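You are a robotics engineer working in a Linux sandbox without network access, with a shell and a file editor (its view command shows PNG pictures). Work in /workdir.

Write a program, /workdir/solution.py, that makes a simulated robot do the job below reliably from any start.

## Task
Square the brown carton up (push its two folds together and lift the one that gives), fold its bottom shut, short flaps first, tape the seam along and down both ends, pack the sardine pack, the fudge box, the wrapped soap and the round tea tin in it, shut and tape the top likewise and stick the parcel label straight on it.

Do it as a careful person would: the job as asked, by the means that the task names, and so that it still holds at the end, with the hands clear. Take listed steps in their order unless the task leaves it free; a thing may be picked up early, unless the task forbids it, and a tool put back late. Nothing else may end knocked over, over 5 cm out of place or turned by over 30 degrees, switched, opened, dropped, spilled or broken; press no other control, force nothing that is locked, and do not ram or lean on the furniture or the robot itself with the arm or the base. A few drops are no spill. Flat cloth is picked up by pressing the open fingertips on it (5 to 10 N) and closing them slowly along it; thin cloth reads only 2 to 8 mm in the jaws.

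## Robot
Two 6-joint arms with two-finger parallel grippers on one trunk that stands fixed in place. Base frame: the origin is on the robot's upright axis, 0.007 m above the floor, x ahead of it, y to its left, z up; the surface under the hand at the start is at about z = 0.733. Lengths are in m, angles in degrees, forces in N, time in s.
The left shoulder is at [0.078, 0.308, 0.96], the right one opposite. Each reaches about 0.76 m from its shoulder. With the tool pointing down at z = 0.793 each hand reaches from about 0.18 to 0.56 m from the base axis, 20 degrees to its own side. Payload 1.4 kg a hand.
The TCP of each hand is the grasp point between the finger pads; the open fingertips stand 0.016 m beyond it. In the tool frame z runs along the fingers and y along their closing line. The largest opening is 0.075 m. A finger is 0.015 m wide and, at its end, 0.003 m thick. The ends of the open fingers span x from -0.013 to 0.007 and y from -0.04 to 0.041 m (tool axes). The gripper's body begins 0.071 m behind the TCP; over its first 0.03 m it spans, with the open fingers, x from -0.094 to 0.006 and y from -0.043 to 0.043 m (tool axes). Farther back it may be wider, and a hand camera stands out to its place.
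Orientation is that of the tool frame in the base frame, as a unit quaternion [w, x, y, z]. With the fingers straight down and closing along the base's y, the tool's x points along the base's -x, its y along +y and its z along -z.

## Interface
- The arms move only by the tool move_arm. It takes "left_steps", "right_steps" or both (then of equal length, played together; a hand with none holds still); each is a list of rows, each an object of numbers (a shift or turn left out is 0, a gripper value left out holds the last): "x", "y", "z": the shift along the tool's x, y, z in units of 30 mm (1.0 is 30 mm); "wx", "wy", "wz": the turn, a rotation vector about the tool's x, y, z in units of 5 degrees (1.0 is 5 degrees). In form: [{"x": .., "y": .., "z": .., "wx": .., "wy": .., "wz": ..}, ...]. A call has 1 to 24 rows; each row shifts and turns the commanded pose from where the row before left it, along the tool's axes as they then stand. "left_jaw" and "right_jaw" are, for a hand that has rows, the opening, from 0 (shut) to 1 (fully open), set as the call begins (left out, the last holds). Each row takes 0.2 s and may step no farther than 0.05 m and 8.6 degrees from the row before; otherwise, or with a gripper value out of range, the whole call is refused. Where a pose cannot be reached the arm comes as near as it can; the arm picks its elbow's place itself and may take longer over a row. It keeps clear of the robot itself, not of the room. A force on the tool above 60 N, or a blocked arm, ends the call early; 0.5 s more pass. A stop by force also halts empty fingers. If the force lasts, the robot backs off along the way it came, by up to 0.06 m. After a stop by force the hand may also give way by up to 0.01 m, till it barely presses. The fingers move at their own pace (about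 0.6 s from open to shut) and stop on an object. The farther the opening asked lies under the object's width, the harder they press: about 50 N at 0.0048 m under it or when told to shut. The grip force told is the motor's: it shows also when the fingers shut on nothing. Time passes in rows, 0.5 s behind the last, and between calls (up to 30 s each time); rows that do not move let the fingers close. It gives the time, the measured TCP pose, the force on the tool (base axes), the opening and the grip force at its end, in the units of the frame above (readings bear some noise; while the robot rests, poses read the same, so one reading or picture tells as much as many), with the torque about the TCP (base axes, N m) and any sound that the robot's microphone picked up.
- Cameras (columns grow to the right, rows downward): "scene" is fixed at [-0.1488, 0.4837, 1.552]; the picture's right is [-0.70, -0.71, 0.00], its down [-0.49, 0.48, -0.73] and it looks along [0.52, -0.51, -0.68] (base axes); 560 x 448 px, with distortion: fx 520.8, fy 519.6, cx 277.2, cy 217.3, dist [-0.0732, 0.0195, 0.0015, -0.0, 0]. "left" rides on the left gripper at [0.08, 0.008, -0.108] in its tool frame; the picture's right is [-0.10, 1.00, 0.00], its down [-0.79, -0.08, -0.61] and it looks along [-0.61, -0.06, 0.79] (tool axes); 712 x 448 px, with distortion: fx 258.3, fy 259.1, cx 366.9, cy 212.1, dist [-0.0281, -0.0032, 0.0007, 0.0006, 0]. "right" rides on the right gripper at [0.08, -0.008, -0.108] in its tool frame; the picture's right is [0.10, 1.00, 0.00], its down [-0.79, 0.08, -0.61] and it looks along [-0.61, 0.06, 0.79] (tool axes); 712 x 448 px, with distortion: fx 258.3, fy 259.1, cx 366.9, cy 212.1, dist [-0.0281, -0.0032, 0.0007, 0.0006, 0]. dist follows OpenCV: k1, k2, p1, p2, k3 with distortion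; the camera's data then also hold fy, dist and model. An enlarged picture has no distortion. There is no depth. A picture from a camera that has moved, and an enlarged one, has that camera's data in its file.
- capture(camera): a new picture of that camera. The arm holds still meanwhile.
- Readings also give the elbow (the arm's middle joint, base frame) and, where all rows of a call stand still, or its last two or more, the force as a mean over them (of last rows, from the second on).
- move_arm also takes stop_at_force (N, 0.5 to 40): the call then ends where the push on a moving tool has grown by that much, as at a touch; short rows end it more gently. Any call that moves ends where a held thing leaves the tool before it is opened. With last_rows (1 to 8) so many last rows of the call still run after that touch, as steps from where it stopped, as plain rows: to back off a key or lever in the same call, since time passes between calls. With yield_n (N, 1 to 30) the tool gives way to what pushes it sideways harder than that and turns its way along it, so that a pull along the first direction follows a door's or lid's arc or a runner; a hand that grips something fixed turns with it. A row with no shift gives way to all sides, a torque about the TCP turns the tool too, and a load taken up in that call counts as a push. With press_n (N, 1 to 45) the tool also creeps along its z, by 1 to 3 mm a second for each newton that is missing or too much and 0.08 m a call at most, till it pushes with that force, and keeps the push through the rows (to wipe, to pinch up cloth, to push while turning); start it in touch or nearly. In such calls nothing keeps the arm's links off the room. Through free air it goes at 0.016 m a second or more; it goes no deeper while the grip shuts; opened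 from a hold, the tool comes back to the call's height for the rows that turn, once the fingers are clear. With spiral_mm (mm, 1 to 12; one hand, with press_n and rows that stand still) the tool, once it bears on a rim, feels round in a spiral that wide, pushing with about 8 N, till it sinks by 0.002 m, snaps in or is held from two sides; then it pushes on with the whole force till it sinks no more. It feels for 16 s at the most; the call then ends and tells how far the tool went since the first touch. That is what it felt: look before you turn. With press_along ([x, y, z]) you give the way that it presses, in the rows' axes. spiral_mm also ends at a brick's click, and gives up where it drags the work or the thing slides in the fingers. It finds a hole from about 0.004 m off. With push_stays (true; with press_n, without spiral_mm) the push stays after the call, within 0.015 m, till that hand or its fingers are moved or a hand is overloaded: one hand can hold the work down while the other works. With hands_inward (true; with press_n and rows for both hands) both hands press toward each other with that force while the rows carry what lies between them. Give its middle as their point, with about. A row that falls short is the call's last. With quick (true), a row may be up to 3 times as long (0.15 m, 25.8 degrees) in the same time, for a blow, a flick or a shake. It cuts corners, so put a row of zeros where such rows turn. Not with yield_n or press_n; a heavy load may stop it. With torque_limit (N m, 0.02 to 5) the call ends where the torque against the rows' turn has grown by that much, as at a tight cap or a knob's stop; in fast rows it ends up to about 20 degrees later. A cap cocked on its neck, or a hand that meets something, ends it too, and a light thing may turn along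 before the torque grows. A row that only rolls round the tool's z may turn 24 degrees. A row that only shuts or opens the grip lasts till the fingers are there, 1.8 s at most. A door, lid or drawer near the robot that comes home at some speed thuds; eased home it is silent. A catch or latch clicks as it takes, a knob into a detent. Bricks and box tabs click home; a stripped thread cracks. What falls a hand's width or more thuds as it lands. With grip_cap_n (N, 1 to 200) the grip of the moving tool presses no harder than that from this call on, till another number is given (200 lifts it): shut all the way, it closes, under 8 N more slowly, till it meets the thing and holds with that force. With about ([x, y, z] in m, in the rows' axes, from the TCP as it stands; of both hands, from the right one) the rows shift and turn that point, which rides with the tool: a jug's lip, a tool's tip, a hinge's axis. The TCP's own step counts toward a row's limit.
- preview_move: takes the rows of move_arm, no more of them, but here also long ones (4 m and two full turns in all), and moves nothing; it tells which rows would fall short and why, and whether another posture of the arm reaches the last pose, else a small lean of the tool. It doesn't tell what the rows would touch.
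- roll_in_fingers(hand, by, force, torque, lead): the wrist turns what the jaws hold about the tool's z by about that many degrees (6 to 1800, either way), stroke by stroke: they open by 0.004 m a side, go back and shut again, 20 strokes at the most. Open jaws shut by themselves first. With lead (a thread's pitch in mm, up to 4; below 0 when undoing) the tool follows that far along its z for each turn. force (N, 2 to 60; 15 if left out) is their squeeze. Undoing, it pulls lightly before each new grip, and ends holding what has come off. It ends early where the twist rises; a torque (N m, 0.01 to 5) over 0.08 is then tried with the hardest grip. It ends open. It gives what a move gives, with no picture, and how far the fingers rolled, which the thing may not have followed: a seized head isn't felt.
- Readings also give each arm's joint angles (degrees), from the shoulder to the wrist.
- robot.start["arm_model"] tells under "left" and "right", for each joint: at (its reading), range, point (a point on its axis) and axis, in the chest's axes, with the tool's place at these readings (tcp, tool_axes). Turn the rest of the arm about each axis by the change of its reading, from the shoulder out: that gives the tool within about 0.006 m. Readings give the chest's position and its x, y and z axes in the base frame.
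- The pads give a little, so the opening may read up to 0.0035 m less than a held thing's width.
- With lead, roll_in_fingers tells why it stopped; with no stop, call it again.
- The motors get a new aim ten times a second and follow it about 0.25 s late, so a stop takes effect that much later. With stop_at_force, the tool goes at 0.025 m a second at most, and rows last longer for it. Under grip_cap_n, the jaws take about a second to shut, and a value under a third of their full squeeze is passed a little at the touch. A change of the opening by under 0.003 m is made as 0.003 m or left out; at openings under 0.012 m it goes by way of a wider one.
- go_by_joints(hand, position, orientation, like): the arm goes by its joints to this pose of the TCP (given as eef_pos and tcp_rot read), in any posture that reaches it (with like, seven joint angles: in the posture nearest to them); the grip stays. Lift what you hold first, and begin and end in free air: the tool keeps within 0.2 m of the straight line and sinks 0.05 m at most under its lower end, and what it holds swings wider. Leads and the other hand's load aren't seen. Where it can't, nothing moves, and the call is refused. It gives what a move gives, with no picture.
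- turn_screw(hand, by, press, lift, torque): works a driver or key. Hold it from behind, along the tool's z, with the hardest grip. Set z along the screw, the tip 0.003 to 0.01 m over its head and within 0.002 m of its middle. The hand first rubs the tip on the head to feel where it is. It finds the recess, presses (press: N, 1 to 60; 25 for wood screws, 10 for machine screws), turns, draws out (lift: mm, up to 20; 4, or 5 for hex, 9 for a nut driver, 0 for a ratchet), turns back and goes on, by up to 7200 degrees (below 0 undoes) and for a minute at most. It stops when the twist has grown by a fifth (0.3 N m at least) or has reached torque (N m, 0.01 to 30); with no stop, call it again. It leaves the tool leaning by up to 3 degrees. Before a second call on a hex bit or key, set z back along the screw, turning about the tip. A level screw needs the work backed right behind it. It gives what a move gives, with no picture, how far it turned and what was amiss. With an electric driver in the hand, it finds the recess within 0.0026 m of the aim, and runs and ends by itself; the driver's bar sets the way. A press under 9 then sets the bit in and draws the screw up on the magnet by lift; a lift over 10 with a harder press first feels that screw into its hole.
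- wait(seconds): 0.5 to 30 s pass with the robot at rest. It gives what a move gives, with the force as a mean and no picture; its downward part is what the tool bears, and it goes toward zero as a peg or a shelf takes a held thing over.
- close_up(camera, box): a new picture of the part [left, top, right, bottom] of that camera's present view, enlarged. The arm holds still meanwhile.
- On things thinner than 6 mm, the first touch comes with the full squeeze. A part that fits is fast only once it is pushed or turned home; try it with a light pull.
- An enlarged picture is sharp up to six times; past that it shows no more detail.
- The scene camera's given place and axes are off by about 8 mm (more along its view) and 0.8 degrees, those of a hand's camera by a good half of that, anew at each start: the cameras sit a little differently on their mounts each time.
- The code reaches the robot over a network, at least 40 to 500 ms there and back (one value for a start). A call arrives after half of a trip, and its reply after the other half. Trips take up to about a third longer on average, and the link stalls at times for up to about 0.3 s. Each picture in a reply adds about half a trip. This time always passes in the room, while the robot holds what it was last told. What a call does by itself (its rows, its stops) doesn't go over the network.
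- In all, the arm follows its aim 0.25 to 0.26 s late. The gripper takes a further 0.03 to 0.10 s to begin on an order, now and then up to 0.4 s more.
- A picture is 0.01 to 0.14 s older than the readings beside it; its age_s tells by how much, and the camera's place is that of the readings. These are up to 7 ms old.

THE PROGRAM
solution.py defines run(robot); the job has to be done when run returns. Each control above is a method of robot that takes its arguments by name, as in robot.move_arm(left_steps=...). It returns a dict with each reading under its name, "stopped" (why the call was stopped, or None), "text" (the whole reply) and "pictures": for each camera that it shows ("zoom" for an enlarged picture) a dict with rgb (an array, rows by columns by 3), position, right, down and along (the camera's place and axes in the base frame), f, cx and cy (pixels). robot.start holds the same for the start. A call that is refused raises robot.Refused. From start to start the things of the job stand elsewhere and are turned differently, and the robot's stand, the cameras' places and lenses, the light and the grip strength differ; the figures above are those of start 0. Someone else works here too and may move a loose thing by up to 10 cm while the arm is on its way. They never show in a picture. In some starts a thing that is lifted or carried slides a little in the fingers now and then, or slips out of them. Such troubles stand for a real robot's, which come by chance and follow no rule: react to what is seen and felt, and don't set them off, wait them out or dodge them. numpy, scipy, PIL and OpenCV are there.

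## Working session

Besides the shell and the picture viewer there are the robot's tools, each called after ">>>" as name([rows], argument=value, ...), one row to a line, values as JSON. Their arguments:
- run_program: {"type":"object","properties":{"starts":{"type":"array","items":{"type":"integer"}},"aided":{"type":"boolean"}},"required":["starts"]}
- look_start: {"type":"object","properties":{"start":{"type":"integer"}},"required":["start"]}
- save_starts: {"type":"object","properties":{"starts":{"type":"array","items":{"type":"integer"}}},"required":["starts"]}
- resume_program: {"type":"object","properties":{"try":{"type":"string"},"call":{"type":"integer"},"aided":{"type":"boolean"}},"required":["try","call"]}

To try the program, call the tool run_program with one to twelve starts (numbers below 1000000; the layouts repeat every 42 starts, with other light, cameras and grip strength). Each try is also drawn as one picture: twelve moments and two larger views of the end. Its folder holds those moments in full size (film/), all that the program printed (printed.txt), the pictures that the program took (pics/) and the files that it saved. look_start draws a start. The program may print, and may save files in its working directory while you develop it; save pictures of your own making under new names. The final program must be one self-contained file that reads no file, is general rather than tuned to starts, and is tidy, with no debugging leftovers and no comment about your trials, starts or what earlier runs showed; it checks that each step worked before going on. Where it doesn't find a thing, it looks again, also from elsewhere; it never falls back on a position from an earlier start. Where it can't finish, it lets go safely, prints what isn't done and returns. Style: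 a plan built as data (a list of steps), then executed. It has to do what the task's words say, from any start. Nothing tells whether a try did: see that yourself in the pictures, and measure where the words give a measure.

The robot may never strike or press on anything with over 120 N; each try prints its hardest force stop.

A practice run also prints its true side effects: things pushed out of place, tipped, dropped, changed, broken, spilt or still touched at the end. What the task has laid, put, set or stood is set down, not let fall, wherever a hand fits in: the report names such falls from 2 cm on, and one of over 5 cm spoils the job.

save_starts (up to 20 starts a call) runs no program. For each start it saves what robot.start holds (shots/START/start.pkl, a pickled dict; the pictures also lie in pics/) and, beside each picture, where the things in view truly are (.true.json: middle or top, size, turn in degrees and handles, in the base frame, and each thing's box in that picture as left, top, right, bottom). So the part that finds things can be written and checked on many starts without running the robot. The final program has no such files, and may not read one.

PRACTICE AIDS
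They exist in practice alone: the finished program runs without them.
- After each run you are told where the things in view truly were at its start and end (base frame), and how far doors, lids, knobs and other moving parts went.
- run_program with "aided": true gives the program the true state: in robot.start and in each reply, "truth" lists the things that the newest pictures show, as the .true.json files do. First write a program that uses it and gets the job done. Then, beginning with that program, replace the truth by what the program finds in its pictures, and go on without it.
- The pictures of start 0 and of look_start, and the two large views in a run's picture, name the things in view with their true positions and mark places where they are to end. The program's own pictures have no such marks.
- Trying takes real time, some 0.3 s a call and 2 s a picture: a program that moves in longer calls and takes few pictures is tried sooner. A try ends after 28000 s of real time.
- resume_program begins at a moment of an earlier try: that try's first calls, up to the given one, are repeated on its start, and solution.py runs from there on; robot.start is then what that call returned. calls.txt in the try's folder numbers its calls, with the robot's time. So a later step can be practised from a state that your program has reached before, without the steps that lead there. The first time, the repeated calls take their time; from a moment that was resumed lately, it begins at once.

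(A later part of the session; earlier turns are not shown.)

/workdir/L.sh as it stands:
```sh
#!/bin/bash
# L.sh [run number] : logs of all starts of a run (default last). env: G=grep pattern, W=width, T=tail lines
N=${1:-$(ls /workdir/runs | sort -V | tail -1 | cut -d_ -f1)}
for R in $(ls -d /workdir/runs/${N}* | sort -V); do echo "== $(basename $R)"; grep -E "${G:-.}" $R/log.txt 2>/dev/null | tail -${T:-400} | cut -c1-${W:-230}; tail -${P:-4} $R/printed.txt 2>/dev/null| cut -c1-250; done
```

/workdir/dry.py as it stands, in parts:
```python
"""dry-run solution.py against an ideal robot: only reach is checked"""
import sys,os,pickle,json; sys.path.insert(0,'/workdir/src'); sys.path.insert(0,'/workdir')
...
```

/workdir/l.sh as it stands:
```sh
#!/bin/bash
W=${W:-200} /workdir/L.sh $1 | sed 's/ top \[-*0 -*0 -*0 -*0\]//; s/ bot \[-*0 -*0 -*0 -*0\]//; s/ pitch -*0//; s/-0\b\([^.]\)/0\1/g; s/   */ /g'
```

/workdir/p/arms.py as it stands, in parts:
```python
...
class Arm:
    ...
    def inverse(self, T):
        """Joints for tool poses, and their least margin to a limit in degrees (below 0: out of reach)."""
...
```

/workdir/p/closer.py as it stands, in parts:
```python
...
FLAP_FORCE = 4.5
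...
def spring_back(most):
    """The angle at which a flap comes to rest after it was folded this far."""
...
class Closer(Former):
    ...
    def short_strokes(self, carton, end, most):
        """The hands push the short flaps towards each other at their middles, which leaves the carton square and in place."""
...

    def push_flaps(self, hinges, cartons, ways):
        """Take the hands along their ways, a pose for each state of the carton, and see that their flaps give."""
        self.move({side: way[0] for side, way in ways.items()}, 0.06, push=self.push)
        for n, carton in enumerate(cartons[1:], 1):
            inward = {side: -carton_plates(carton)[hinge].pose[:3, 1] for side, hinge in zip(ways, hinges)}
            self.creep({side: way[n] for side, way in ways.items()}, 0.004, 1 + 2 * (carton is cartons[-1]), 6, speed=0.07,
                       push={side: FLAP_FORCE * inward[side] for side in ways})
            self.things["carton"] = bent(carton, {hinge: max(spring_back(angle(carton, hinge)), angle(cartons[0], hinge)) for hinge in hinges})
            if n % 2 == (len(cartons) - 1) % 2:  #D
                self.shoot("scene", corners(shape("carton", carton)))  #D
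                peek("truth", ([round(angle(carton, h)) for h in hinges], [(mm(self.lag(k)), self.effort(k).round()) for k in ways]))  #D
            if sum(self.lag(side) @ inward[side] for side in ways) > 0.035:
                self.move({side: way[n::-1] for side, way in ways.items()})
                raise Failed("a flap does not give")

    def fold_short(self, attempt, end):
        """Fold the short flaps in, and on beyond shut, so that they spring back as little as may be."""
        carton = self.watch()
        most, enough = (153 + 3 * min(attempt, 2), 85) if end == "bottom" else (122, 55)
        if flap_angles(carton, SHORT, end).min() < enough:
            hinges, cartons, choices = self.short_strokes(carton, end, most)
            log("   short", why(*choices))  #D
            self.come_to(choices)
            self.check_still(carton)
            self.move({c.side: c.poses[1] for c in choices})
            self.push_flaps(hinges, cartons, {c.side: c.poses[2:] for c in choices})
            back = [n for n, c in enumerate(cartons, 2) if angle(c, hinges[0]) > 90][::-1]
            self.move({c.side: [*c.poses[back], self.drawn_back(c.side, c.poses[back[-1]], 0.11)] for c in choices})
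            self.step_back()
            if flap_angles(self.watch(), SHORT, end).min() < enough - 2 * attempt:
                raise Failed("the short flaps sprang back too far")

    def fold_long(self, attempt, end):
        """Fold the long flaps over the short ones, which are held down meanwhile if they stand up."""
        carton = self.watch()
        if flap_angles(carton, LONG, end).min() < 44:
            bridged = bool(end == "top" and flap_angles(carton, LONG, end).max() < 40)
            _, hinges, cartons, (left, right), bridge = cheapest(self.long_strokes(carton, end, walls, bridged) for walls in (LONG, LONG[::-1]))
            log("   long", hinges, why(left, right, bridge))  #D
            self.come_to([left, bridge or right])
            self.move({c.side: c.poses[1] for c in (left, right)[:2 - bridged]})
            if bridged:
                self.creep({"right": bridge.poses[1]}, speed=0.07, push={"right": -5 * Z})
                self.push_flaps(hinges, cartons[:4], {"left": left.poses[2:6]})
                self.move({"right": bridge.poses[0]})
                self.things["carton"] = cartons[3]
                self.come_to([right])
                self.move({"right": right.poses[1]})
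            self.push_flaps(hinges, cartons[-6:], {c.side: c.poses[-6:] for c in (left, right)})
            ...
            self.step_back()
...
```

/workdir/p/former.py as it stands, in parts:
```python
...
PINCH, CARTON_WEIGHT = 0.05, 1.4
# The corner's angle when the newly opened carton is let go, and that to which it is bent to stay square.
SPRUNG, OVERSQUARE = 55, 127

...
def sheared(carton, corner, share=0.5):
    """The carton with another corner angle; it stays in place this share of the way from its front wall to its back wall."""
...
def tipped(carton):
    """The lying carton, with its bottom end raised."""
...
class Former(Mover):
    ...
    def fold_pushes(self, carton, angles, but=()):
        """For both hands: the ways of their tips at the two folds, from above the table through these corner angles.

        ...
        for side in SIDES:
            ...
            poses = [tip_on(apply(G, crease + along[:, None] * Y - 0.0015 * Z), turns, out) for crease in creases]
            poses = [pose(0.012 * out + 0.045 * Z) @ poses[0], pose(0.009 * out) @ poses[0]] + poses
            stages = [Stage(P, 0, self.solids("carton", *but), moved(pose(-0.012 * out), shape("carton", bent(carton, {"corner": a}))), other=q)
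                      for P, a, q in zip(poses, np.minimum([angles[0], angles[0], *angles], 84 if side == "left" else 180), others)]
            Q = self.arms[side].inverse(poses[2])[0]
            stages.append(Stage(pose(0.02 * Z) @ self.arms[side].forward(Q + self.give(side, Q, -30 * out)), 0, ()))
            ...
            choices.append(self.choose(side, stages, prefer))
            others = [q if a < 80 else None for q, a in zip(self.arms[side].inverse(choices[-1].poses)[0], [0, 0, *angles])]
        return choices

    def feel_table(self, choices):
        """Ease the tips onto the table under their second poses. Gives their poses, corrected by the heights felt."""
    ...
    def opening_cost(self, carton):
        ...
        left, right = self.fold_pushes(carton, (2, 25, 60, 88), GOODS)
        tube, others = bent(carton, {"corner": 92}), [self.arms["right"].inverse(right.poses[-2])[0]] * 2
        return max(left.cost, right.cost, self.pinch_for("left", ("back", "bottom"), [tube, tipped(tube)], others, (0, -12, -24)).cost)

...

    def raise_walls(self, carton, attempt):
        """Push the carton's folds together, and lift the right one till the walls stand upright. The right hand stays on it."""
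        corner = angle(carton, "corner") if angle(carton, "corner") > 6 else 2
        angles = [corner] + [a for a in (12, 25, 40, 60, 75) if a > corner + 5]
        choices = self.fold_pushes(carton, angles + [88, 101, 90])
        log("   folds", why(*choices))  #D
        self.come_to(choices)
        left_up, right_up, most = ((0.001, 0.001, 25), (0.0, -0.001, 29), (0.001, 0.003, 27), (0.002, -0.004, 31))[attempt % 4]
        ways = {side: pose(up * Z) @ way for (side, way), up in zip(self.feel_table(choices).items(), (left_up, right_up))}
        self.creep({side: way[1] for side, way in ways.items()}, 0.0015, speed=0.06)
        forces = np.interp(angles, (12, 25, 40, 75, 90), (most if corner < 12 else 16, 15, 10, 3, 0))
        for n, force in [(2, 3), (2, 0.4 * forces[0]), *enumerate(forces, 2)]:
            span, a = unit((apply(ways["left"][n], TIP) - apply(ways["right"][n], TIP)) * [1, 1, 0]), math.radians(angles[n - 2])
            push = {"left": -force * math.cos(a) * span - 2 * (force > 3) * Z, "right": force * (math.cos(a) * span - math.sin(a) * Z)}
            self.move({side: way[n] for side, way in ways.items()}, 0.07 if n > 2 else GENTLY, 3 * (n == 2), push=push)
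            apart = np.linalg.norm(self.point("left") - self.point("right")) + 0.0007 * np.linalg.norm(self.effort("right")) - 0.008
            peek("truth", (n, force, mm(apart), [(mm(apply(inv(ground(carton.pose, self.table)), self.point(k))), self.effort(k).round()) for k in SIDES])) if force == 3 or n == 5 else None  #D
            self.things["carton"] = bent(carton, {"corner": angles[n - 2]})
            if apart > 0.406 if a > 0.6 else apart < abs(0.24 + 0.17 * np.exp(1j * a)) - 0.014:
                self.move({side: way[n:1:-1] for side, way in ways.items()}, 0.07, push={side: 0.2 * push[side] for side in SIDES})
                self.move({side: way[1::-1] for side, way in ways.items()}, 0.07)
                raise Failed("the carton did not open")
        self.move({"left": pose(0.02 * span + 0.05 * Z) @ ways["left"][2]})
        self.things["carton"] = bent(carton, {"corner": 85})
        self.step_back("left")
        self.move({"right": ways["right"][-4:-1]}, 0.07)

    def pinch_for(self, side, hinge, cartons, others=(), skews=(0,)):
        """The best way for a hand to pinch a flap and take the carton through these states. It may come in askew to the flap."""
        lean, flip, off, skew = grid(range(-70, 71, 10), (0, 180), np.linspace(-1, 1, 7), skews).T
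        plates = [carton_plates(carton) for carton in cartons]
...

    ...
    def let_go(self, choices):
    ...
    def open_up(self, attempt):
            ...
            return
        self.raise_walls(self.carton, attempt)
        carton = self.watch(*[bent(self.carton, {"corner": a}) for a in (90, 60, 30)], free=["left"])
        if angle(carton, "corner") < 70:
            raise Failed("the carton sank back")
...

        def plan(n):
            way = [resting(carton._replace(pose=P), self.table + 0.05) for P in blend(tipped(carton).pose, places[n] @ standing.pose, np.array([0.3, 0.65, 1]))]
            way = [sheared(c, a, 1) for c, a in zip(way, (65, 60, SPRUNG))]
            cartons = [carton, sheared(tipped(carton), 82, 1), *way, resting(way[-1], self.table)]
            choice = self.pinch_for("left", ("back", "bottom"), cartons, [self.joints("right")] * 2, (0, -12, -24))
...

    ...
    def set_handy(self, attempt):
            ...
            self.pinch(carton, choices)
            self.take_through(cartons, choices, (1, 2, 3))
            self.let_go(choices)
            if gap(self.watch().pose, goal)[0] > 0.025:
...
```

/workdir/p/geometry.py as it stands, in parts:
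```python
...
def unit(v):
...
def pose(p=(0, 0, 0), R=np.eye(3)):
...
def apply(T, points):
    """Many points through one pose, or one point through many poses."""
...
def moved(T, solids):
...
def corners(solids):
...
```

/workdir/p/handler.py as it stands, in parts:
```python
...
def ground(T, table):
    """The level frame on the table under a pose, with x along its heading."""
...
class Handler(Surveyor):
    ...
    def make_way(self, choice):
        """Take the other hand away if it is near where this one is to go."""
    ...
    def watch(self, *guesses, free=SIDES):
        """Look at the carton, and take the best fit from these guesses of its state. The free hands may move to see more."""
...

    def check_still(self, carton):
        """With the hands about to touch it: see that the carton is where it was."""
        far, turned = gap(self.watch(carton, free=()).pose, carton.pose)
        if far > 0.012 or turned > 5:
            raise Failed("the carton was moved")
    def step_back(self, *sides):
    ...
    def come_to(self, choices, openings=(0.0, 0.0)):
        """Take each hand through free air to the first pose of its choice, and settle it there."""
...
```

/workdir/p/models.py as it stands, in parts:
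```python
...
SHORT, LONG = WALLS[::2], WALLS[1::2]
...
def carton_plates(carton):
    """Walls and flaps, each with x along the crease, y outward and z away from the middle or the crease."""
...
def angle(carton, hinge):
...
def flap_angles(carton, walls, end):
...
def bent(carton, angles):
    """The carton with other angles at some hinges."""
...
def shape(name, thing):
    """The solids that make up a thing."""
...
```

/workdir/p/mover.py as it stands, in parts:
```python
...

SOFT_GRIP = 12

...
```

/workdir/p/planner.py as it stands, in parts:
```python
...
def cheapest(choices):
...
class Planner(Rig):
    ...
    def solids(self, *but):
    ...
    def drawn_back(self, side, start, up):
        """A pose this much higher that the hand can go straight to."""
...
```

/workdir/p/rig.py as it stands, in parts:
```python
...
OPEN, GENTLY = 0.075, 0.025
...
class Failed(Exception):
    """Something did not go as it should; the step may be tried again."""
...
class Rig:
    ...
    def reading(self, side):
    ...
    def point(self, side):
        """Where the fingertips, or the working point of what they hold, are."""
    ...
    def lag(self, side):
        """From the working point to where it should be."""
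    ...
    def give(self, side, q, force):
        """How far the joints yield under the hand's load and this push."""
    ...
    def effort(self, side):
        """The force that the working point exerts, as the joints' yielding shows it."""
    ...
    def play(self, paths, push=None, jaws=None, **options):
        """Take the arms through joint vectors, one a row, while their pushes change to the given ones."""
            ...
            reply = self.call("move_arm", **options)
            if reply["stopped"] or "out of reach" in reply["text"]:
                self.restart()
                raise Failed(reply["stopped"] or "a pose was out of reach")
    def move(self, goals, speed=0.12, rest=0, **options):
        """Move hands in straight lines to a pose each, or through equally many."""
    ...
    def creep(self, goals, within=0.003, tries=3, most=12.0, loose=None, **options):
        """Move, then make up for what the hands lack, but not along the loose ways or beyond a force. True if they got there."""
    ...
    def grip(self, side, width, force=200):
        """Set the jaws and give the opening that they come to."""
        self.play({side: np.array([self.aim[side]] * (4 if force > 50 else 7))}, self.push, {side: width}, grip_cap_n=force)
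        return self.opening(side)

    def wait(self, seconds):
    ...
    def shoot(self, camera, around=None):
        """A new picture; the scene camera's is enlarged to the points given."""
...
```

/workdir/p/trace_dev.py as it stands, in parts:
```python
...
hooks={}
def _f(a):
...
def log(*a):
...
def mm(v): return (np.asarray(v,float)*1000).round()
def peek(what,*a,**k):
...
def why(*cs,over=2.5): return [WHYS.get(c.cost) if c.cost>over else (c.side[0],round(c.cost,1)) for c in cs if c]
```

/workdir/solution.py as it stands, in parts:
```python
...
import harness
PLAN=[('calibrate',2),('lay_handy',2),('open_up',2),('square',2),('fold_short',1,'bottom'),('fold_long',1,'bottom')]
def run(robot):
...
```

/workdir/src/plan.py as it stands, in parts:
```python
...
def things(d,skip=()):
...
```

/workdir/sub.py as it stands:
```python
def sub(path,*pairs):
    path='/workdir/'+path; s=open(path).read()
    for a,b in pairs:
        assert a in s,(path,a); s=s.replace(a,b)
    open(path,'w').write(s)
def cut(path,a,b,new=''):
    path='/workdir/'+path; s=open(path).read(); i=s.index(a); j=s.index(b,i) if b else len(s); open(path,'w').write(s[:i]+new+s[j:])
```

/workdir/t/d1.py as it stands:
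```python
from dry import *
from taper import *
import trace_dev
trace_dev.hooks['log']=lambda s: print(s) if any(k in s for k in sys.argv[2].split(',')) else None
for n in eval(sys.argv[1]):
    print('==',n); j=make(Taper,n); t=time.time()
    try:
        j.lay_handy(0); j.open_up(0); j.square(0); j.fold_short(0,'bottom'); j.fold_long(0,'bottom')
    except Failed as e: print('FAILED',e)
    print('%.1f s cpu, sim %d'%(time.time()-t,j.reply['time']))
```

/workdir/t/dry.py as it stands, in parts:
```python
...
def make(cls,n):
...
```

View /workdir/v/a.png

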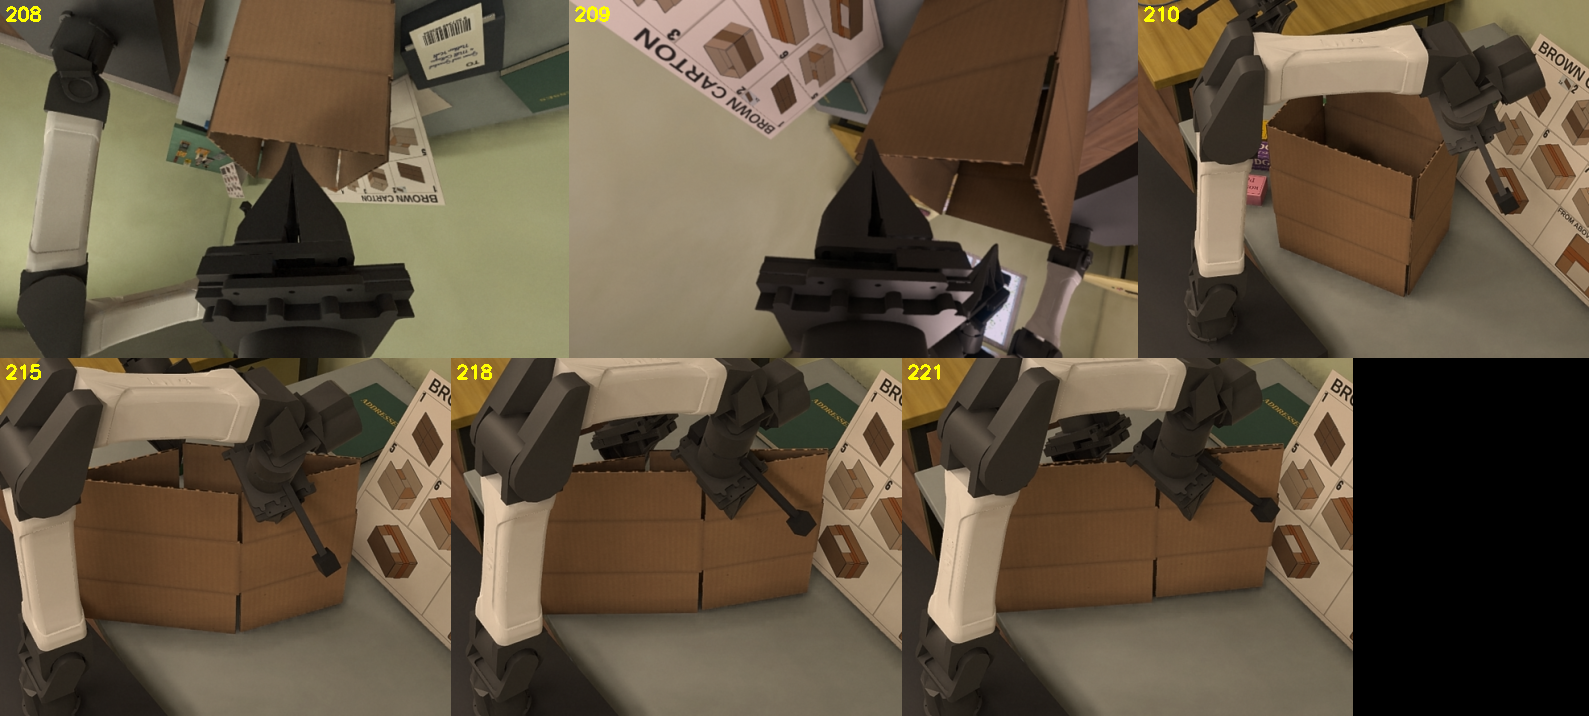

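```bash
cd /workdir
python3 - <<'E'
from sub import *
sub('p/former.py',
('''            stages = [Stage(P, 0, self.solids("carton", *but), moved(pose(-0.012 * out), shape("carton", bent(carton, {"corner": a}))), other=q)
                      for P, a, q in zip(poses, np.minimum([angles[0], angles[0], *angles], 84 if side == "left" else 180), others)]
''','''            stages = [Stage(P, 0, self.solids("carton", *but), moved(pose(-0.012 * out), shape("carton", bent(carton, {"corner": a}))), other=q)
                      for P, a, q in zip(poses, [2, 2, *angles], others)]
'''),
('''[q if a < 80 else None for q, a in zip(self.arms[side].inverse(choices[-1].poses)[0], [0, 0, *angles])]''','self.arms[side].inverse(choices[-1].poses)[0]'),
('pose(0.012 * out + 0.045 * Z) @ poses[0], pose(0.009 * out) @ poses[0]]','pose(0.02 * out + 0.04 * Z) @ poses[0], pose(0.009 * out) @ poses[0]]'),
('SPRUNG, OVERSQUARE = 55, 127','SPRUNG, OVERSQUARE = 62, 127'),
('zip(way, (65, 60, SPRUNG))','zip(way, (70, 65, SPRUNG))'),
('sheared(tipped(carton), 82, 1)','sheared(tipped(carton), 76, 1)'),
('''tube, others = bent(carton, {"corner": 92})''','''tube, others = bent(carton, {"corner": 90})'''))
cut('p/former.py','    def raise_walls','    def pinch_for','''    def raise_walls(self, carton, attempt):
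        """Push the carton's folds together, and lift the right one till the walls stand upright. The right hand stays on it."""
        corner = angle(carton, "corner") if angle(carton, "corner") > 6 else 2
        angles = [corner] + [a for a in (12, 25, 40, 60, 75, 88, 100, 88) if a > corner + 5 or a > 80]
        choices = self.fold_pushes(carton, angles)
        log("   folds", why(*choices))  #D
        self.come_to(choices)
        self.check_still(carton, 0.006)
        left_up, right_up, most = ((0.001, 0.001, 23), (0.001, -0.001, 25), (0.001, 0.003, 25), (0.002, -0.003, 28))[attempt % 4]
        ways = {side: pose(up * Z) @ way for (side, way), up in zip(self.feel_table(choices).items(), (left_up, right_up))}
        span = unit((apply(ways["left"][2], TIP) - apply(ways["right"][2], TIP)) * [1, 1, 0])
        self.creep({side: way[1] for side, way in ways.items()}, 0.0015, speed=0.06)
        self.creep({side: pose(-0.002 * SIGN[side] * span) @ way[2] for side, way in ways.items()}, 0.002, 2, 4, dict.fromkeys(SIDES, [X, Y]), speed=GENTLY)
        forces = np.interp(angles, (12, 25, 40, 75, 90), (most if corner < 12 else 16, 15, 10, 5, 1.5))
        for n, force in [(2, 3), (2, 0.4 * forces[0]), *enumerate(forces, 2)]:
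            a = math.radians(angles[n - 2])
            push = {"left": -force * math.cos(a) * span - min(2, 0.4 * force) * Z, "right": force * (math.cos(a) * span - math.sin(a) * Z)}
            self.move({side: way[n] for side, way in ways.items()}, 0.07 if n > 2 else GENTLY, 3 * (n == 2), push=push)
            apart = np.linalg.norm(self.point("left") - self.point("right")) + 0.0007 * np.linalg.norm(self.effort("right")) - 0.008
            peek("truth", (n, force, mm(apart), [(mm(apply(inv(ground(carton.pose, self.table)), self.point(k))), self.effort(k).round()) for k in SIDES])) if force == 3 or n in (7, 9, 10) else None  #D
            self.things["carton"] = bent(carton, {"corner": angles[n - 2]})
            if apart > 0.406 if a > 0.6 else apart < abs(0.24 + 0.17 * np.exp(1j * a)) - 0.014:
                self.move({side: way[n:1:-1] for side, way in ways.items()}, 0.07, push={side: 0.2 * push[side] for side in SIDES})
                self.move({side: way[1::-1] for side, way in ways.items()}, 0.07)
                raise Failed("the carton did not open")
            if angles[n - 2] > 95:
                self.wait(8)
        self.move({"left": pose([0.012 * span + 0.001 * Z, 0.028 * span + 0.006 * Z, 0.028 * span + 0.05 * Z]) @ ways["left"][2]}, 0.05)

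''')
sub('p/former.py',('''        self.raise_walls(self.carton, attempt)
''','''        self.raise_walls(self.carton, attempt)
        self.step_back("left")
'''))
sub('p/handler.py',('def check_still(self, carton):','def check_still(self, carton, within=0.012):'),('if far > 0.012 or turned > 5:','if far > within or turned > 5:'))
sub('p/mover.py',('SOFT_GRIP = 12','SOFT_GRIP = 5'))
sub('p/rig.py',('''        """Set the jaws and give the opening that they come to."""
        self.play({side: np.array([self.aim[side]] * (4 if force > 50 else 7))}, self.push, {side: width}, grip_cap_n=force)
''','''        """Set the jaws and give the opening that they come to. Opening leaves the cap on their force as it is."""
        cap = {} if width else {"grip_cap_n": force}
        self.play({side: np.array([self.aim[side]] * (4 if force > 50 else 10))}, self.push, {side: width}, **cap)
'''),
('''            if reply["stopped"] or "out of reach" in reply["text"]:
''','''            log("     strain", {k: (mm(gap(self.sent[k], self.reading(k))[0]), round(gap(self.sent[k], self.reading(k))[1])) for k in poses}, parts.sum()) if max(gap(self.sent[k], self.reading(k))[0] for k in poses) > 0.1 else None  #D
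            if reply["stopped"] or "out of reach" in reply["text"]:
'''))
cut('p/closer.py','    def push_flaps','    def fold_long','''    def push_flaps(self, hinges, cartons, ways):
        """Take the hands along their ways, a pose for each state of the carton, and see that their flaps give."""
        hinges = {side: hinge for side, hinge in zip(SIDES, hinges) if side in ways}
        self.move({side: way[0] for side, way in ways.items()}, 0.06, push=self.push)
        for n, carton in enumerate(cartons[1:], 1):
            inward = {side: -carton_plates(carton)[hinge].pose[:3, 1] for side, hinge in hinges.items()}
            self.creep({side: way[n] for side, way in ways.items()}, 0.004, 1 + 2 * (carton is cartons[-1]), 6, speed=0.07,
                       push={side: FLAP_FORCE * inward[side] for side in ways})
            self.things["carton"] = bent(self.carton, {hinge: max(spring_back(angle(carton, hinge)), angle(self.carton, hinge)) for hinge in hinges.values()})
            if n % 2 == (len(cartons) - 1) % 2:  #D
                self.shoot("scene", corners(shape("carton", carton)))  #D
                peek("truth", ([round(angle(carton, h)) for h in hinges.values()], [(mm(self.lag(k)), self.effort(k).round()) for k in ways]))  #D
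            if sum(self.lag(side) @ inward[side] for side in ways) > 0.035:
                self.move({side: way[n::-1] for side, way in ways.items()})
                raise Failed("a flap does not give")

    def lock_corners(self, hinges, cartons, left, right):
        """Begin the short flaps' strokes. Till the first of them keeps the carton square, the right hand holds it so by the other."""
        held = [bent(cartons[0], {hinges[1]: angle(cartons[0], hinges[1]) + more}) for more in (0, 10, 20)]
        pinch = self.pinch_for("right", hinges[1], held, [self.arms["left"].inverse(left.poses[5])[0]] * 5)
        log("   lock", why(pinch))  #D
        self.come_to([left])
        self.pinch(cartons[0], [pinch])
        self.creep({"right": pinch.poses[2:4]}, tries=2, speed=0.06)
        self.move({"left": left.poses[1]})
        self.push_flaps(hinges, cartons, {"left": left.poses[2:6]})
        self.grip("right", PINCH)
        self.move({"right": pinch.poses[-1]})
        self.come_to([right])
        self.move({"right": right.poses[1]})
        self.push_flaps(hinges, cartons, {"right": right.poses[2:6]})

    def fold_short(self, attempt, end):
        """Fold the short flaps in, and on beyond shut, so that they spring back as little as may be."""
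        carton = self.watch()
        most, enough = (153 + 3 * min(attempt, 2), 85) if end == "bottom" else (122, 55)
        if flap_angles(carton, SHORT, end).min() < enough:
            hinges, cartons, choices = self.short_strokes(carton, end, most)
            log("   short", why(*choices))  #D
            done = 3 * (flap_angles(carton, SHORT, "bottom").max() < 40)
            if done:
                self.lock_corners(hinges, cartons[:4], *choices)
            else:
                self.come_to(choices)
                self.check_still(carton)
                self.move({c.side: c.poses[1] for c in choices})
            self.push_flaps(hinges, cartons[done:], {c.side: c.poses[2 + done:] for c in choices})
            back = [n for n, c in enumerate(cartons, 2) if angle(c, hinges[0]) > 90][::-1]
            self.move({c.side: [*c.poses[back], self.drawn_back(c.side, c.poses[back[-1]], 0.11)] for c in choices})
            self.step_back()
            if flap_angles(self.watch(), SHORT, end).min() < enough - 2 * attempt:
                raise Failed("the short flaps sprang back too far")

''')
E
t/D.sh d1.py route,lock,short
```

```text
 0| short ((left 3.39 margin 3 lack [0 0 0 0 0 0 0 0.1 0.5 0.5 0.6] q [-55 9 -4 48 -0 19]) (r 2.4))| lock ((r 0.2))|5.8 s cpu, sim 264|
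 1| short ((left 3.77 margin 11 lack [0 0 0 0 0 0 0 0.3 0.5 0.6 0.9] q [-44 13 -9 49 -20 6]) (r 2))| lock ((r 0.2))|6.0 s cpu, sim 293|
 2| short ((left 3.75 margin 12 lack [0 0 0 0 0 0 0 0.3 0.5 0.6 0.9] q [-48 13 -8 47 -17 2]) (r 2))| lock ((r 0.2))|6.1 s cpu, sim 275|
 3| short ((left 2.7 margin 4 lack [0 0 0 0 0 0 0 0 0 0 0.5] q [-53 18 -20 66 -7 3]) (right 2.74 margin 20 lack [0 0 0 0.2 0 0 0.3 0.6 0.5 0.3 0.7] q [-23 9 -2 68 50 -85]))| lock ((r 1))|11.3 s cpu, sim 380|
 5| short ((left 3.74 margin 16 lack [0 0 0 0 0 0 0.2 0.4 0.3 0.7 0.9] q [-52 22 -21 54 18 -52]) (r 1.2))| lock ((r 0.3))|8.5 s cpu, sim 310|
 6| short ((left 3.66 margin 27 lack [0 0 0 0 0 0 0.3 0.5 0.5 0.5 0.9] q [-57 14 -12 54 21 -36]) (r 2))| lock ((r 0.2))|4.8 s cpu, sim 245|
 7| short ((left 3.57 margin 23 lack [0 0 0 0 0 0 0 0.2 0.1 0.8 0.9] q [-56 18 -14 52 20 -56]) (r 1.4))| lock ((r 0.2))|9.5 s cpu, sim 339|
 8| short ((left 3.47 margin 19 lack [0 0 0 0 0 0 0.2 0.5 0.7 0.5 0.9] q [-46 9 -3 51 -33 65]) (r 1.9))| lock ((r 0.2))|8.1 s cpu, sim 268|
 9| short ((left 3.73 margin 12 lack [0 0 0 0 0 0 0 0.3 0.5 0.6 0.9] q [-44 13 -8 48 -20 6]) (r 2))| lock ((r 0.2))|7.2 s cpu, sim 217|
 10| short ((left 3.73 margin 12 lack [0 0 0 0 0 0 0 0.3 0.5 0.6 0.9] q [-44 13 -8 48 -20 6]) (r 2))| lock ((r 0.2))|6.6 s cpu, sim 273|
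 11| short ((left 3.52 margin 26 lack [0 0 0 0 0 0 0.4 0.6 0.6 0.6 0.9] q [-53 16 -11 50 18 -32]) (r 1.9))| lock ((r 0.2))|5.9 s cpu, sim 215|
 16| short ((left 3.65 margin 13 lack [0 0 0 0 0 0 0 0.3 0.5 0.6 0.9] q [-44 13 -7 47 -20 6]) (r 1.9))| lock ((r 0.2))|8.1 s cpu, sim 295|
 18| short ((left 3.66 margin 27 lack [0 0 0 0 0 0 0.3 0.5 0.5 0.5 0.9] q [-57 14 -13 54 21 -36]) (r 2))| lock ((r 0.2))|8.2 s cpu, sim 317
```

>>> resume_program(try="060_start3", call=201, aided=true)

```text
start 3: the program ran to its end; ended at 394 s after 54 calls; force stops 0; side effects: gift fudge broken; picture: runs/061_start3/film.png
truly, at the start (base frame, m): brown carton middle [0.308, -0.283, 0.743], turned -82.0 degrees; sardine pack middle [0.36, 0.131, 0.754], turned 136.0 degrees; brown carton inside top [0.264, -0.289, 0.83], turned -82.0 degrees; fudge box middle [0.373, -0.08, 0.759], turned -121.0 degrees; wrapped soap middle [0.287, -0.016, 0.755], turned 72.0 degrees; round tea tin middle [0.508, 0.089, 0.76], turned -80.0 degrees; parcel label middle [0.537, -0.078, 0.816], turned -112.0 degrees; brown carton left bottom flap middle [0.214, -0.26, 0.75], turned to 0.0 degrees (shut 90.0, open 0.0); brown carton front bottom flap middle [0.215, -0.295, 0.743], turned to 0.0 degrees (shut 90.0, open 0.0); brown carton left wall middle [0.303, -0.248, 0.75], turned to 2.0 degrees (shut 90.0, open 0.0); brown carton back bottom flap middle [0.238, -0.464, 0.753], turned to 0.0 degrees (shut 90.0, open 0.0); brown carton left top flap middle [0.392, -0.236, 0.75], turned to 0.0 degrees (shut 90.0, open 0.0); brown carton back wall middle [0.331, -0.451, 0.753], turned to 178.0 degrees (shut 90.0, open 0.0); brown carton front top flap middle [0.401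, -0.27, 0.743], turned to 0.0 degrees (shut 90.0, open 0.0); brown carton right bottom flap middle [0.247, -0.498, 0.746], turned to -0.0 degrees (shut 90.0, open 0.0); brown carton right wall middle [0.336, -0.486, 0.746], turned to 2.0 degrees (shut 90.0, open 0.0)
truly, at the end (base frame, m): brown carton middle [0.355, -0.356, 0.878], turned -45.0 degrees; sardine pack middle [0.36, 0.131, 0.754], turned 136.0 degrees; fudge box middle [0.348, 0.049, 0.759], turned -44.0 degrees; wrapped soap middle [0.277, -0.002, 0.755], turned 135.0 degrees; round tea tin middle [0.508, 0.089, 0.76], turned -80.0 degrees; parcel label middle [0.537, -0.078, 0.816], turned -112.0 degrees; brown carton front bottom flap middle [0.355, -0.356, 0.971], turned to -0.2 degrees (shut 90.0, open 0.0); brown carton left bottom flap middle [0.342, -0.221, 0.968], turned to -1.1 degrees (shut 90.0, open 0.0); brown carton left wall middle [0.342, -0.221, 0.878], turned to 78.1 degrees (shut 90.0, open 0.0); brown carton back bottom flap middle [0.501, -0.26, 0.971], turned to -1.4 degrees (shut 90.0, open 0.0); brown carton front top flap middle [0.356, -0.355, 0.784], turned to 0.9 degrees (shut 90.0, open 0.0); brown carton left top flap middle [0.343, -0.222, 0.788], turned to 1.2 degrees (shut 90.0, open 0.0); brown carton right bottom flap middle [0.511, -0.391, 0.967], turned to 6.1 degrees (shut 90.0, open 0.0); brown carton back wall middle [0.5, -0.26, 0.878], turned to 101.9 degrees (shut 90.0, open 0.0); brown carton right wall middle [0.514, -0.395, 0.878], turned to 78.1 degrees (shut 90.0, open 0.0); brown carton back top flap middle [0.5, -0.261, 0.784], turned to 1.0 degrees (shut 90.0, open 0.0)
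truly, parts that move: brown carton left bottom flap turns from 90 (shut) to 0 (open) degrees: 0 at the start, -1.1 to 12.3 on the way, -1.1 at the end; brown carton front bottom flap turns from 90 (shut) to 0 (open) degrees: 0 at the start, -2.3 to 0 on the way, -0.2 at the end; brown carton left wall turns from 90 (shut) to 0 (open) degrees: 2 at the start, 2 to 126.2 on the way, 78.1 at the end; brown carton back bottom flap turns from 90 (shut) to 0 (open) degrees: 0 at the start, -9.5 to 9.3 on the way, -1.4 at the end; brown carton left top flap turns from 90 (shut) to 0 (open) degrees: 0 at the start, 0 to 2.8 on the way, 1.2 at the end; brown carton back wall turns from 90 (shut) to 0 (open) degrees: 178 at the start, 53.8 to 178 on the way, 101.9 at the end; brown carton front top flap turns from 90 (shut) to 0 (open) degrees: 0 at the start, 0 to 1.2 on the way, 0.9 at the end; brown carton right bottom flap turns from 90 (shut) to 0 (open) degrees: -0 at the start, -2.3 to 20.9 on the way, 6.1 at the end
```

```bash
cd /workdir && ./l.sh
```

```text
== 061_start3
201 begin 05:43:15 (/workdir/runs/060_start3/ck0201.pkl 2.2)
204 seen carton 0.82/0.82 493 [390 -216 134] yaw 115 roll 180 c 90 top [2 0 0 1] bot [-1 0 -2 1] ERR [0 -1 -2] -0.6 [0 0 0 0 0 -1 0 0 1]
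204 short ((left 3.78 margin 12 lack [0 0 0 0 0 0 0 0.3 0.5 0.6 0.9] q [-48 13 -7 47 -18 2]) (r 1.9))
204 lock ((r 0.2))
211 seen carton 0.82/0.82 414 [390 -217 136] yaw 115 roll 180 c 90 top [1 -1 0 1] bot [-1 -1 -3 1] ERR [0 -2 -1] -0.6 [1 -1 -1 0 0 -1 -1 -1 1]
220 ((18) (([0 -1 9] [1 -3 1]))) TRUE [376 -223 138] yaw 122 roll -180 pitch -1 c 82 top [1 0 0 1] bot [9 0 19 0]
225 ((57) (([6 -8 6] [4 -6 -4]))) TRUE [356 -238 140] yaw 131 roll -179 pitch -3 c 71 top [1 0 0 1] bot [12 -6 21 -2]
233 ((18) (([16 -18 11] [-1 0 2]))) TRUE [371 -279 136] yaw 134 roll -180 c 62 top [1 0 0 1] bot [1 -2 7 -1]
238 ((56) (([1 -1 3] [0 0 1]))) TRUE [374 -273 136] yaw 137 roll -180 c 62 top [1 0 0 1] bot [1 -2 7 0]
241 ((76 76) (([-6 2 25] [0 0 1]) ([-8 3 1] [0 0 0]))) TRUE [374 -273 136] yaw 137 roll -180 c 62 top [1 0 0 1] bot [1 -2 7 0]
244 ((114 114) (([-14 2 -8] [0 -2 -6]) ([-23 5 -17] [2 -2 -7]))) TRUE [396 -291 140] yaw 139 roll -176 c 70 top [1 1 0 1] bot [1 -2 7 0]
249 ((153 153) (([1 -2 -4] [0 0 0]) ([-4 2 0] [0 0 1]))) TRUE [434 -323 136] yaw 135 roll -180 c 78 top [1 1 0 1] bot [1 -1 6 0]
255 seen carton 0.80/0.80 492 [416 -297 134] yaw 134 roll -180 pitch 1 c 78 top [1 0 1 2] bot [74 -4 6 1] ERR [-1 -2 -2] -0.5 [0 0 -1 1 1 75 -3 0 1]
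255 FAILED fold_short the short flaps sprang back too far
```

```bash
cd /workdir && cat > t/d2.py <<'E'
from dry import *
from taper import *
import trace_dev
trace_dev.hooks['log']=lambda s: None
for n,(x,y,yaw) in ((9,(.39,-.215,116)),(9,(.43,-.175,120)),(11,(.41,-.24,112)),(11,(.45,-.2,124))):
    j=make(Taper,n); c=Thing(pose([x,y,j.table+.1355],rot(Z,yaw)@rot(X,180)),np.array([90.]+[0]*8)); j.things['carton']=c
    hinges,cartons,(left,right)=j.short_strokes(c,'bottom',153); print(x,y,yaw)
    for a in (40,50,60,70):
        out=[]
        for h,others in ((hinges[1],[j.arms['left'].inverse(left.poses[5])[0]]*6),(hinges[1],()),(hinges[0],())):
            held=[bent(c,{h:b}) for b in (0,a/2,a,spring_back(a))]
            out.append(trace_dev._f(why(j.pinch_for('right',h,held,others))))
        print('  ',a,*out)
E
cd t && OPENBLAS_NUM_THREADS=1 python3 d2.py
```

```text
0.39 -0.215 116
   40 ((r 1)) ((r 0.2)) ((r 0.2))
   50 ((right 2.9 margin 32 lack [0 0 0.3 0.8 0.3 0] q [-13 -1 4 55 24 -32])) ((r 1)) ((r 0.9))
   60 ((right 10.6 margin 21 lack [0 0 0.4 1.6 0.5 0.6] q [-11 4 -6 67 18 -33])) ((right 3.2 margin 21 lack [0 0 0 0.9 0 0] q [-8 10 -12 67 16 -30])) ((right 3.19 margin 20 lack [0 0 0 0.9 0 0] q [37 -3 2 61 -5 9]))
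   70 ((right 13.4 margin 3 lack [0 0.9 1.3 1.7 1.3 0.8] q [-23 -16 28 29 41 -30])) ((right 8.72 margin 27 lack [0 0 0.4 1.4 0.6 0] q [-9 4 -2 53 22 -29])) ((right 6.95 margin 14 lack [0 0.6 0.8 1.3 0.8 0] q [37 -6 9 47 -7 8]))
0.43 -0.175 120
   40 ((r 1.8)) ((r 0.2)) ((r 0.2))
   50 ((right 3.92 margin 36 lack [0 0 0.4 0.9 0.4 0] q [-6 3 5 38 27 -25])) ((r 1)) ((r 1))
   60 ((right 8.47 margin 20 lack [0 0 0.4 1.4 0.5 0.6] q [-4 14 -18 68 16 -30])) ((right 3.22 margin 19 lack [0 0 0 0.9 0 0] q [-1 21 -27 69 15 -28])) ((right 3.2 margin 21 lack [0 0 0 0.9 0 0] q [38 7 -9 62 -4 7]))
   70 ((right 8.72 margin 34 lack [0 0 0.4 1.4 0.6 1.2] q [-2 14 -13 54 20 -26])) ((right 8.72 margin 34 lack [0 0 0.4 1.4 0.6 0] q [-2 14 -13 54 20 -26])) ((right 6.92 margin 16 lack [0 0.6 0.8 1.3 0.8 0] q [38 4 -1 47 -5 6]))
0.41 -0.24 112
   40 ((r 1.7)) ((r 0.2)) ((r 0.2))
   50 ((right 5.8 margin 36 lack [0 0 0 1.2 0 0] q [-15 4 -0 52 23 -30])) ((r 1)) ((r 0.8))
   60 ((right 11.2 margin 7 lack [0 1 1.5 1.5 1.5 0.5] q [-26 -15 38 6 45 -21])) ((right 3.2 margin 22 lack [0 0 0 0.9 0 0] q [-12 13 -14 66 16 -30])) ((right 3.2 margin 20 lack [0 0 0 0.9 0 0] q [31 -1 2 59 -4 8]))
   70 ((right 11.6 margin 4 lack [0 1 1.5 1.5 1.5 1.1] q [-26 -15 38 6 45 -21])) ((right 8.71 margin 29 lack [0 0 0.4 1.4 0.6 0] q [-13 7 -3 52 22 -28])) ((right 6.95 margin 14 lack [0 0.6 0.8 1.3 0.8 0] q [31 -4 9 45 -6 7]))
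0.45 -0.2 124
   40 ((r 0.6)) ((r 0.4)) ((r 0.2))
   50 ((right 4.87 margin 31 lack [0 0 0 1.1 0 0] q [-7 19 -19 57 25 -34])) ((r 1.1)) ((r 1))
   60 ((right 10.4 margin 18 lack [0 1 1.5 1.5 1.5 0.5] q [-17 -0 25 6 47 -23])) ((right 3.37 margin 14 lack [0 0 0 0.9 0 0] q [-4 30 -38 74 18 -34])) ((right 4.41 margin 19 lack [0 0 0.2 1 0.2 0] q [32 -1 6 45 2 -2]))
   70 ((right 10.7 margin 11 lack [0 1 1.5 1.5 1.5 1.1] q [-17 -0 25 6 47 -23])) ((right 8.72 margin 28 lack [0 0 0.4 1.4 0.6 0] q [-5 22 -23 57 24 -32])) ((right 10.4 margin 22 lack [0 1 1.5 1.5 1.5 1.1] q [30 -30 49 1 3 -1]))
```

```bash
cd /workdir && python3 - <<'E'
from sub import *
cut('p/closer.py','    def lock_corners','    def fold_long','''    def crease_short(self, attempt):
        """Bend the short bottom flaps in between the long ones, held in the jaws: a push on them would flatten the carton again."""
        for hinge in ((wall, "bottom") for wall in SHORT):
            carton = self.watch()
            if angle(carton, hinge) < 24:
                cartons = [bent(carton, {hinge: a}) for a in (angle(carton, hinge), 25, 42, 57, 33)]
                choice = cheapest(self.pinch_for(side, hinge, cartons) for side in SIDES)
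                log("   crease", why(choice))  #D
                self.make_way(choice)
                self.pinch(carton, [choice])
                self.creep({choice.side: choice.poses[2:5]}, 0.003, 2, 4, speed=0.07, push={choice.side: -Z})
                self.wait(5)
                self.shoot("scene")  #D
                peek("truth", (mm(self.lag(choice.side)), self.effort(choice.side).round()))  #D
                self.move({choice.side: choice.poses[5]}, 0.07)
                self.things["carton"] = cartons[-1]
                self.let_go([choice])
        if flap_angles(self.watch(), SHORT, "bottom").min() < 22:
            raise Failed("a short flap did not stay bent")

    def fold_short(self, attempt, end):
        """Fold the short flaps in, and on beyond shut, so that they spring back as little as may be."""
        carton = self.watch()
        most, enough = (153 + 3 * min(attempt, 2), 85) if end == "bottom" else (122, 55)
        if flap_angles(carton, SHORT, end).min() < enough:
            hinges, cartons, choices = self.short_strokes(carton, end, most)
            log("   short", why(*choices))  #D
            self.come_to(choices)
            self.check_still(carton)
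            self.move({c.side: c.poses[1] for c in choices})
            self.push_flaps(hinges, cartons, {c.side: c.poses[2:] for c in choices})
            back = [n for n, c in enumerate(cartons, 2) if angle(c, hinges[0]) > 90][::-1]
            self.move({c.side: [*c.poses[back], self.drawn_back(c.side, c.poses[back[-1]], 0.11)] for c in choices})
            self.step_back()
            if flap_angles(self.watch(), SHORT, end).min() < enough - 2 * attempt:
                raise Failed("the short flaps sprang back too far")

''')
sub('p/former.py',('SPRUNG, OVERSQUARE = 62, 127','SPRUNG, OVERSQUARE = 62, 131'),('''(1, 2, 3))
        self.wait(8)''','''(1, 2, 3))
        self.wait(15)'''))
sub('solution.py',("('fold_short',1,'bottom')","('crease_short',2),('fold_short',1,'bottom')"))
sub('t/d1.py',("j.fold_short(","j.crease_short(0); j.fold_short("))
E
```

```text
(no output)
```

>>> resume_program(try="060_start3", call=201, aided=true)

```text
start 3: the program ran to its end; ended at 459 s after 98 calls; force stops 0; side effects: gift fudge broken; picture: runs/062_start3/film.png
truly, at the start (base frame, m): brown carton middle [0.308, -0.283, 0.743], turned -82.0 degrees; sardine pack middle [0.36, 0.131, 0.754], turned 136.0 degrees; brown carton inside top [0.264, -0.289, 0.83], turned -82.0 degrees; fudge box middle [0.373, -0.08, 0.759], turned -121.0 degrees; wrapped soap middle [0.287, -0.016, 0.755], turned 72.0 degrees; round tea tin middle [0.508, 0.089, 0.76], turned -80.0 degrees; parcel label middle [0.537, -0.078, 0.816], turned -112.0 degrees; brown carton left bottom flap middle [0.214, -0.26, 0.75], turned to 0.0 degrees (shut 90.0, open 0.0); brown carton front bottom flap middle [0.215, -0.295, 0.743], turned to 0.0 degrees (shut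 90.0, open 0.0); brown carton left wall middle [0.303, -0.248, 0.75], turned to 2.0 degrees (shut 90.0, open 0.0); brown carton back bottom flap middle [0.238, -0.464, 0.753], turned to 0.0 degrees (shut 90.0, open 0.0); brown carton left top flap middle [0.392, -0.236, 0.75], turned to 0.0 degrees (shut 90.0, open 0.0); brown carton back wall middle [0.331, -0.451, 0.753], turned to 178.0 degrees (shut 90.0, open 0.0); brown carton front top flap middle [0.401, -0.27, 0.743], turned to 0.0 degrees (shut 90.0, open 0.0); brown carton right bottom flap middle [0.247, -0.498, 0.746], turned to -0.0 degrees (shut 90.0, open 0.0); brown carton right wall middle [0.336, -0.486, 0.746], turned to 2.0 degrees (shut 90.0, open 0.0)
truly, at the end (base frame, m): brown carton middle [0.352, -0.231, 0.878], turned -56.0 degrees; sardine pack middle [0.36, 0.131, 0.754], turned 136.0 degrees; brown carton inside top [0.424, -0.182, 0.922], turned -56.0 degrees; fudge box middle [0.348, 0.049, 0.759], turned -44.0 degrees; wrapped soap middle [0.277, -0.002, 0.755], turned 135.0 degrees; round tea tin middle [0.508, 0.089, 0.76], turned -80.0 degrees; parcel label middle [0.537, -0.078, 0.816], turned -112.0 degrees; brown carton front bottom flap middle [0.373, -0.216, 0.963], turned to 37.1 degrees (shut 90.0, open 0.0); brown carton left bottom flap middle [0.38, -0.12, 0.925], turned to 88.5 degrees (shut 90.0, open 0.0); brown carton left wall middle [0.357, -0.084, 0.878], turned to 87.9 degrees (shut 90.0, open 0.0); brown carton back bottom flap middle [0.473, -0.156, 0.958], turned to 46.9 degrees (shut 90.0, open 0.0); brown carton right bottom flap middle [0.471, -0.249, 0.924], turned to 89.9 degrees (shut 90.0, open 0.0); brown carton back wall middle [0.499, -0.139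, 0.878], turned to 92.1 degrees (shut 90.0, open 0.0); brown carton front top flap middle [0.351, -0.231, 0.784], turned to -0.6 degrees (shut 90.0, open 0.0); brown carton right wall middle [0.494, -0.286, 0.878], turned to 87.9 degrees (shut 90.0, open 0.0); brown carton left top flap middle [0.358, -0.085, 0.788], turned to 1.3 degrees (shut 90.0, open 0.0)
truly, parts that move: brown carton left bottom flap turns from 90 (shut) to 0 (open) degrees: 0 at the start, -0.8 to 149.5 on the way, 88.5 at the end; brown carton front bottom flap turns from 90 (shut) to 0 (open) degrees: 0 at the start, -2.5 to 80.9 on the way, 37.1 at the end; brown carton left wall turns from 90 (shut) to 0 (open) degrees: 2 at the start, 2 to 89.7 on the way, 87.9 at the end; brown carton back bottom flap turns from 90 (shut) to 0 (open) degrees: 0 at the start, -2.4 to 90.3 on the way, 46.9 at the end; brown carton left top flap turns from 90 (shut) to 0 (open) degrees: 0 at the start, 0 to 1.4 on the way, 1.3 at the end; brown carton back wall turns from 90 (shut) to 0 (open) degrees: 178 at the start, 90.3 to 178 on the way, 92.1 at the end; brown carton front top flap turns from 90 (shut) to 0 (open) degrees: 0 at the start, -4.2 to 1 on the way, -0.6 at the end; brown carton right bottom flap turns from 90 (shut) to 0 (open) degrees: -0 at the start, -1.5 to 159.8 on the way, 89.9 at the end
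```

```bash
cd /workdir && ./l.sh | sed 's/ top \[[^]]*\]//'
```

```text
== 062_start3
201 begin 05:45:25 (/workdir/runs/060_start3/ck0201.pkl 2.2)
204 seen carton 0.82/0.82 493 [390 -216 134] yaw 115 roll 180 pitch 1 c 90 bot [-1 0 -2 1] ERR [0 -1 -2] -0.7 [0 0 0 0 0 -1 0 0 1]
204 crease ((right 2.68 margin 13 lack [0 0 0 0 0.7 0 0] q [36 5 -9 75 -4 10]))
210 seen carton 0.82/0.82 534 [390 -215 134] yaw 116 roll 180 c 90 bot [0 -2 -3 2] ERR [0 0 -2] -0.2 [0 0 -1 -1 0 0 -1 -1 2]
217 ([-1 3 -2] [1 1 0]) TRUE [392 -214 136] yaw 119 roll 180 c 87 bot [55 0 -1 0]
224 seen carton 0.82/0.82 489 [394 -205 134] yaw 119 roll 180 pitch 1 c 87 bot [31 -1 -2 2] ERR [1 0 -2] -0.7 [0 1 0 -1 -1 0 0 0 2]
224 crease ((right 3.85 margin 19 lack [0 0 0.1 0.8 0.9 0.5 0] q [-12 9 -11 69 20 -33]))
229 seen carton 0.80/0.80 492 [393 -206 136] yaw 119 roll 180 c 87 bot [32 -1 -2 2] ERR [0 -1 0] -0.5 [0 1 0 0 0 2 0 -1 2]
236 ([-2 -1 -1] [0 0 0]) TRUE [388 -201 136] yaw 120 roll 180 c 86 bot [30 -1 56 0]
243 seen carton 0.81/0.81 588 [392 -208 133] yaw 119 roll 180 pitch 1 c 86 bot [31 -2 30 2] ERR [2 -1 -3] -0.7 [0 1 0 -1 -1 1 -1 -1 2]
243 STEP 5 crease_short | sim 393 wall 60 cpu 3
246 seen carton 0.81/0.81 587 [393 -208 133] yaw 119 roll 180 pitch 1 c 86 bot [31 -2 30 2] ERR [2 -1 -3] -0.7 [0 1 0 -1 -1 1 -1 -1 2]
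246 short ((left 3.58 margin 15 lack [0 0 0 0 0 0 0 0.1 0.3 0.4 0.9] q [-50 23 -23 52 -16 0]) (r 1.3))
253 seen carton 0.85/0.85 511 [391 -209 135] yaw 119 roll 180 c 86 bot [31 -2 31 0] ERR [0 -2 -1] -0.5 [0 0 -2 0 0 1 0 0 1]
258 ((62 61) (([3 -4 -2] [1 -3 -5]) ([0 3 -1] [-1 3 -4]))) TRUE [391 -209 136] yaw 120 roll 180 c 86 bot [60 -2 59 -2]
261 ((92 92) (([2 -5 5] [0 0 -4]) ([1 6 0] [0 1 -5]))) TRUE [393 -212 136] yaw 120 roll 180 c 88 bot [102 -2 95 -2]
264 ((123 122) (([7 -9 17] [-1 2 -1]) ([-1 9 -2] [1 -1 -5]))) TRUE [394 -209 136] yaw 119 roll 180 c 87 bot [145 -2 130 -2]
269 ((153 153) (([2 0 -2] [-1 4 -2]) ([-2 2 2] [1 -2 -2]))) TRUE [394 -209 136] yaw 120 roll 180 c 87 bot [147 -1 158 -2]
275 seen carton 0.82/0.82 564 [391 -202 133] yaw 117 roll -180 c 88 bot [97 -2 97 -1] ERR [0 -2 -3] -0.6 [0 0 -1 0 0 0 -1 0 0]
275 STEP 6 fold_short | sim 430 wall 92 cpu 5
278 seen carton 0.82/0.82 560 [391 -202 133] yaw 117 roll -180 c 88 bot [97 -2 97 -1] ERR [0 -1 -3] -0.6 [0 0 0 0 0 0 -1 0 0]
278 long ((back bottom) (front bottom)) ((l 0.4) (r 0.6))
285 ((16 17) (([-7 -2 9] [-5 -2 -1]) ([6 -1 4] [4 2 0]))) TRUE [391 -201 136] yaw 118 roll 180 c 88 bot [95 9 95 12]
288 ((52 52) (([-31 -15 -2] [-6 -4 -4]) ([27 4 4] [7 3 -4]))) TRUE [401 -196 136] yaw 119 roll -180 c 88 bot [95 34 93 24]
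293 ((88 88) (([-7 0 0] [-5 -3 -6]) ([21 -2 -2] [7 3 -10]))) TRUE [407 -193 135] yaw 119 roll -180 c 88 bot [93 90 93 81]
299 seen carton 0.83/0.83 572 [424 -183 133] yaw 124 roll -179 pitch 1 c 88 bot [88 48 89 36] ERR [0 -1 -3] -0.5 [0 1 -5 0 0 -1 2 0 -1]
299 FAILED fold_long the long flaps sprang back too far
```

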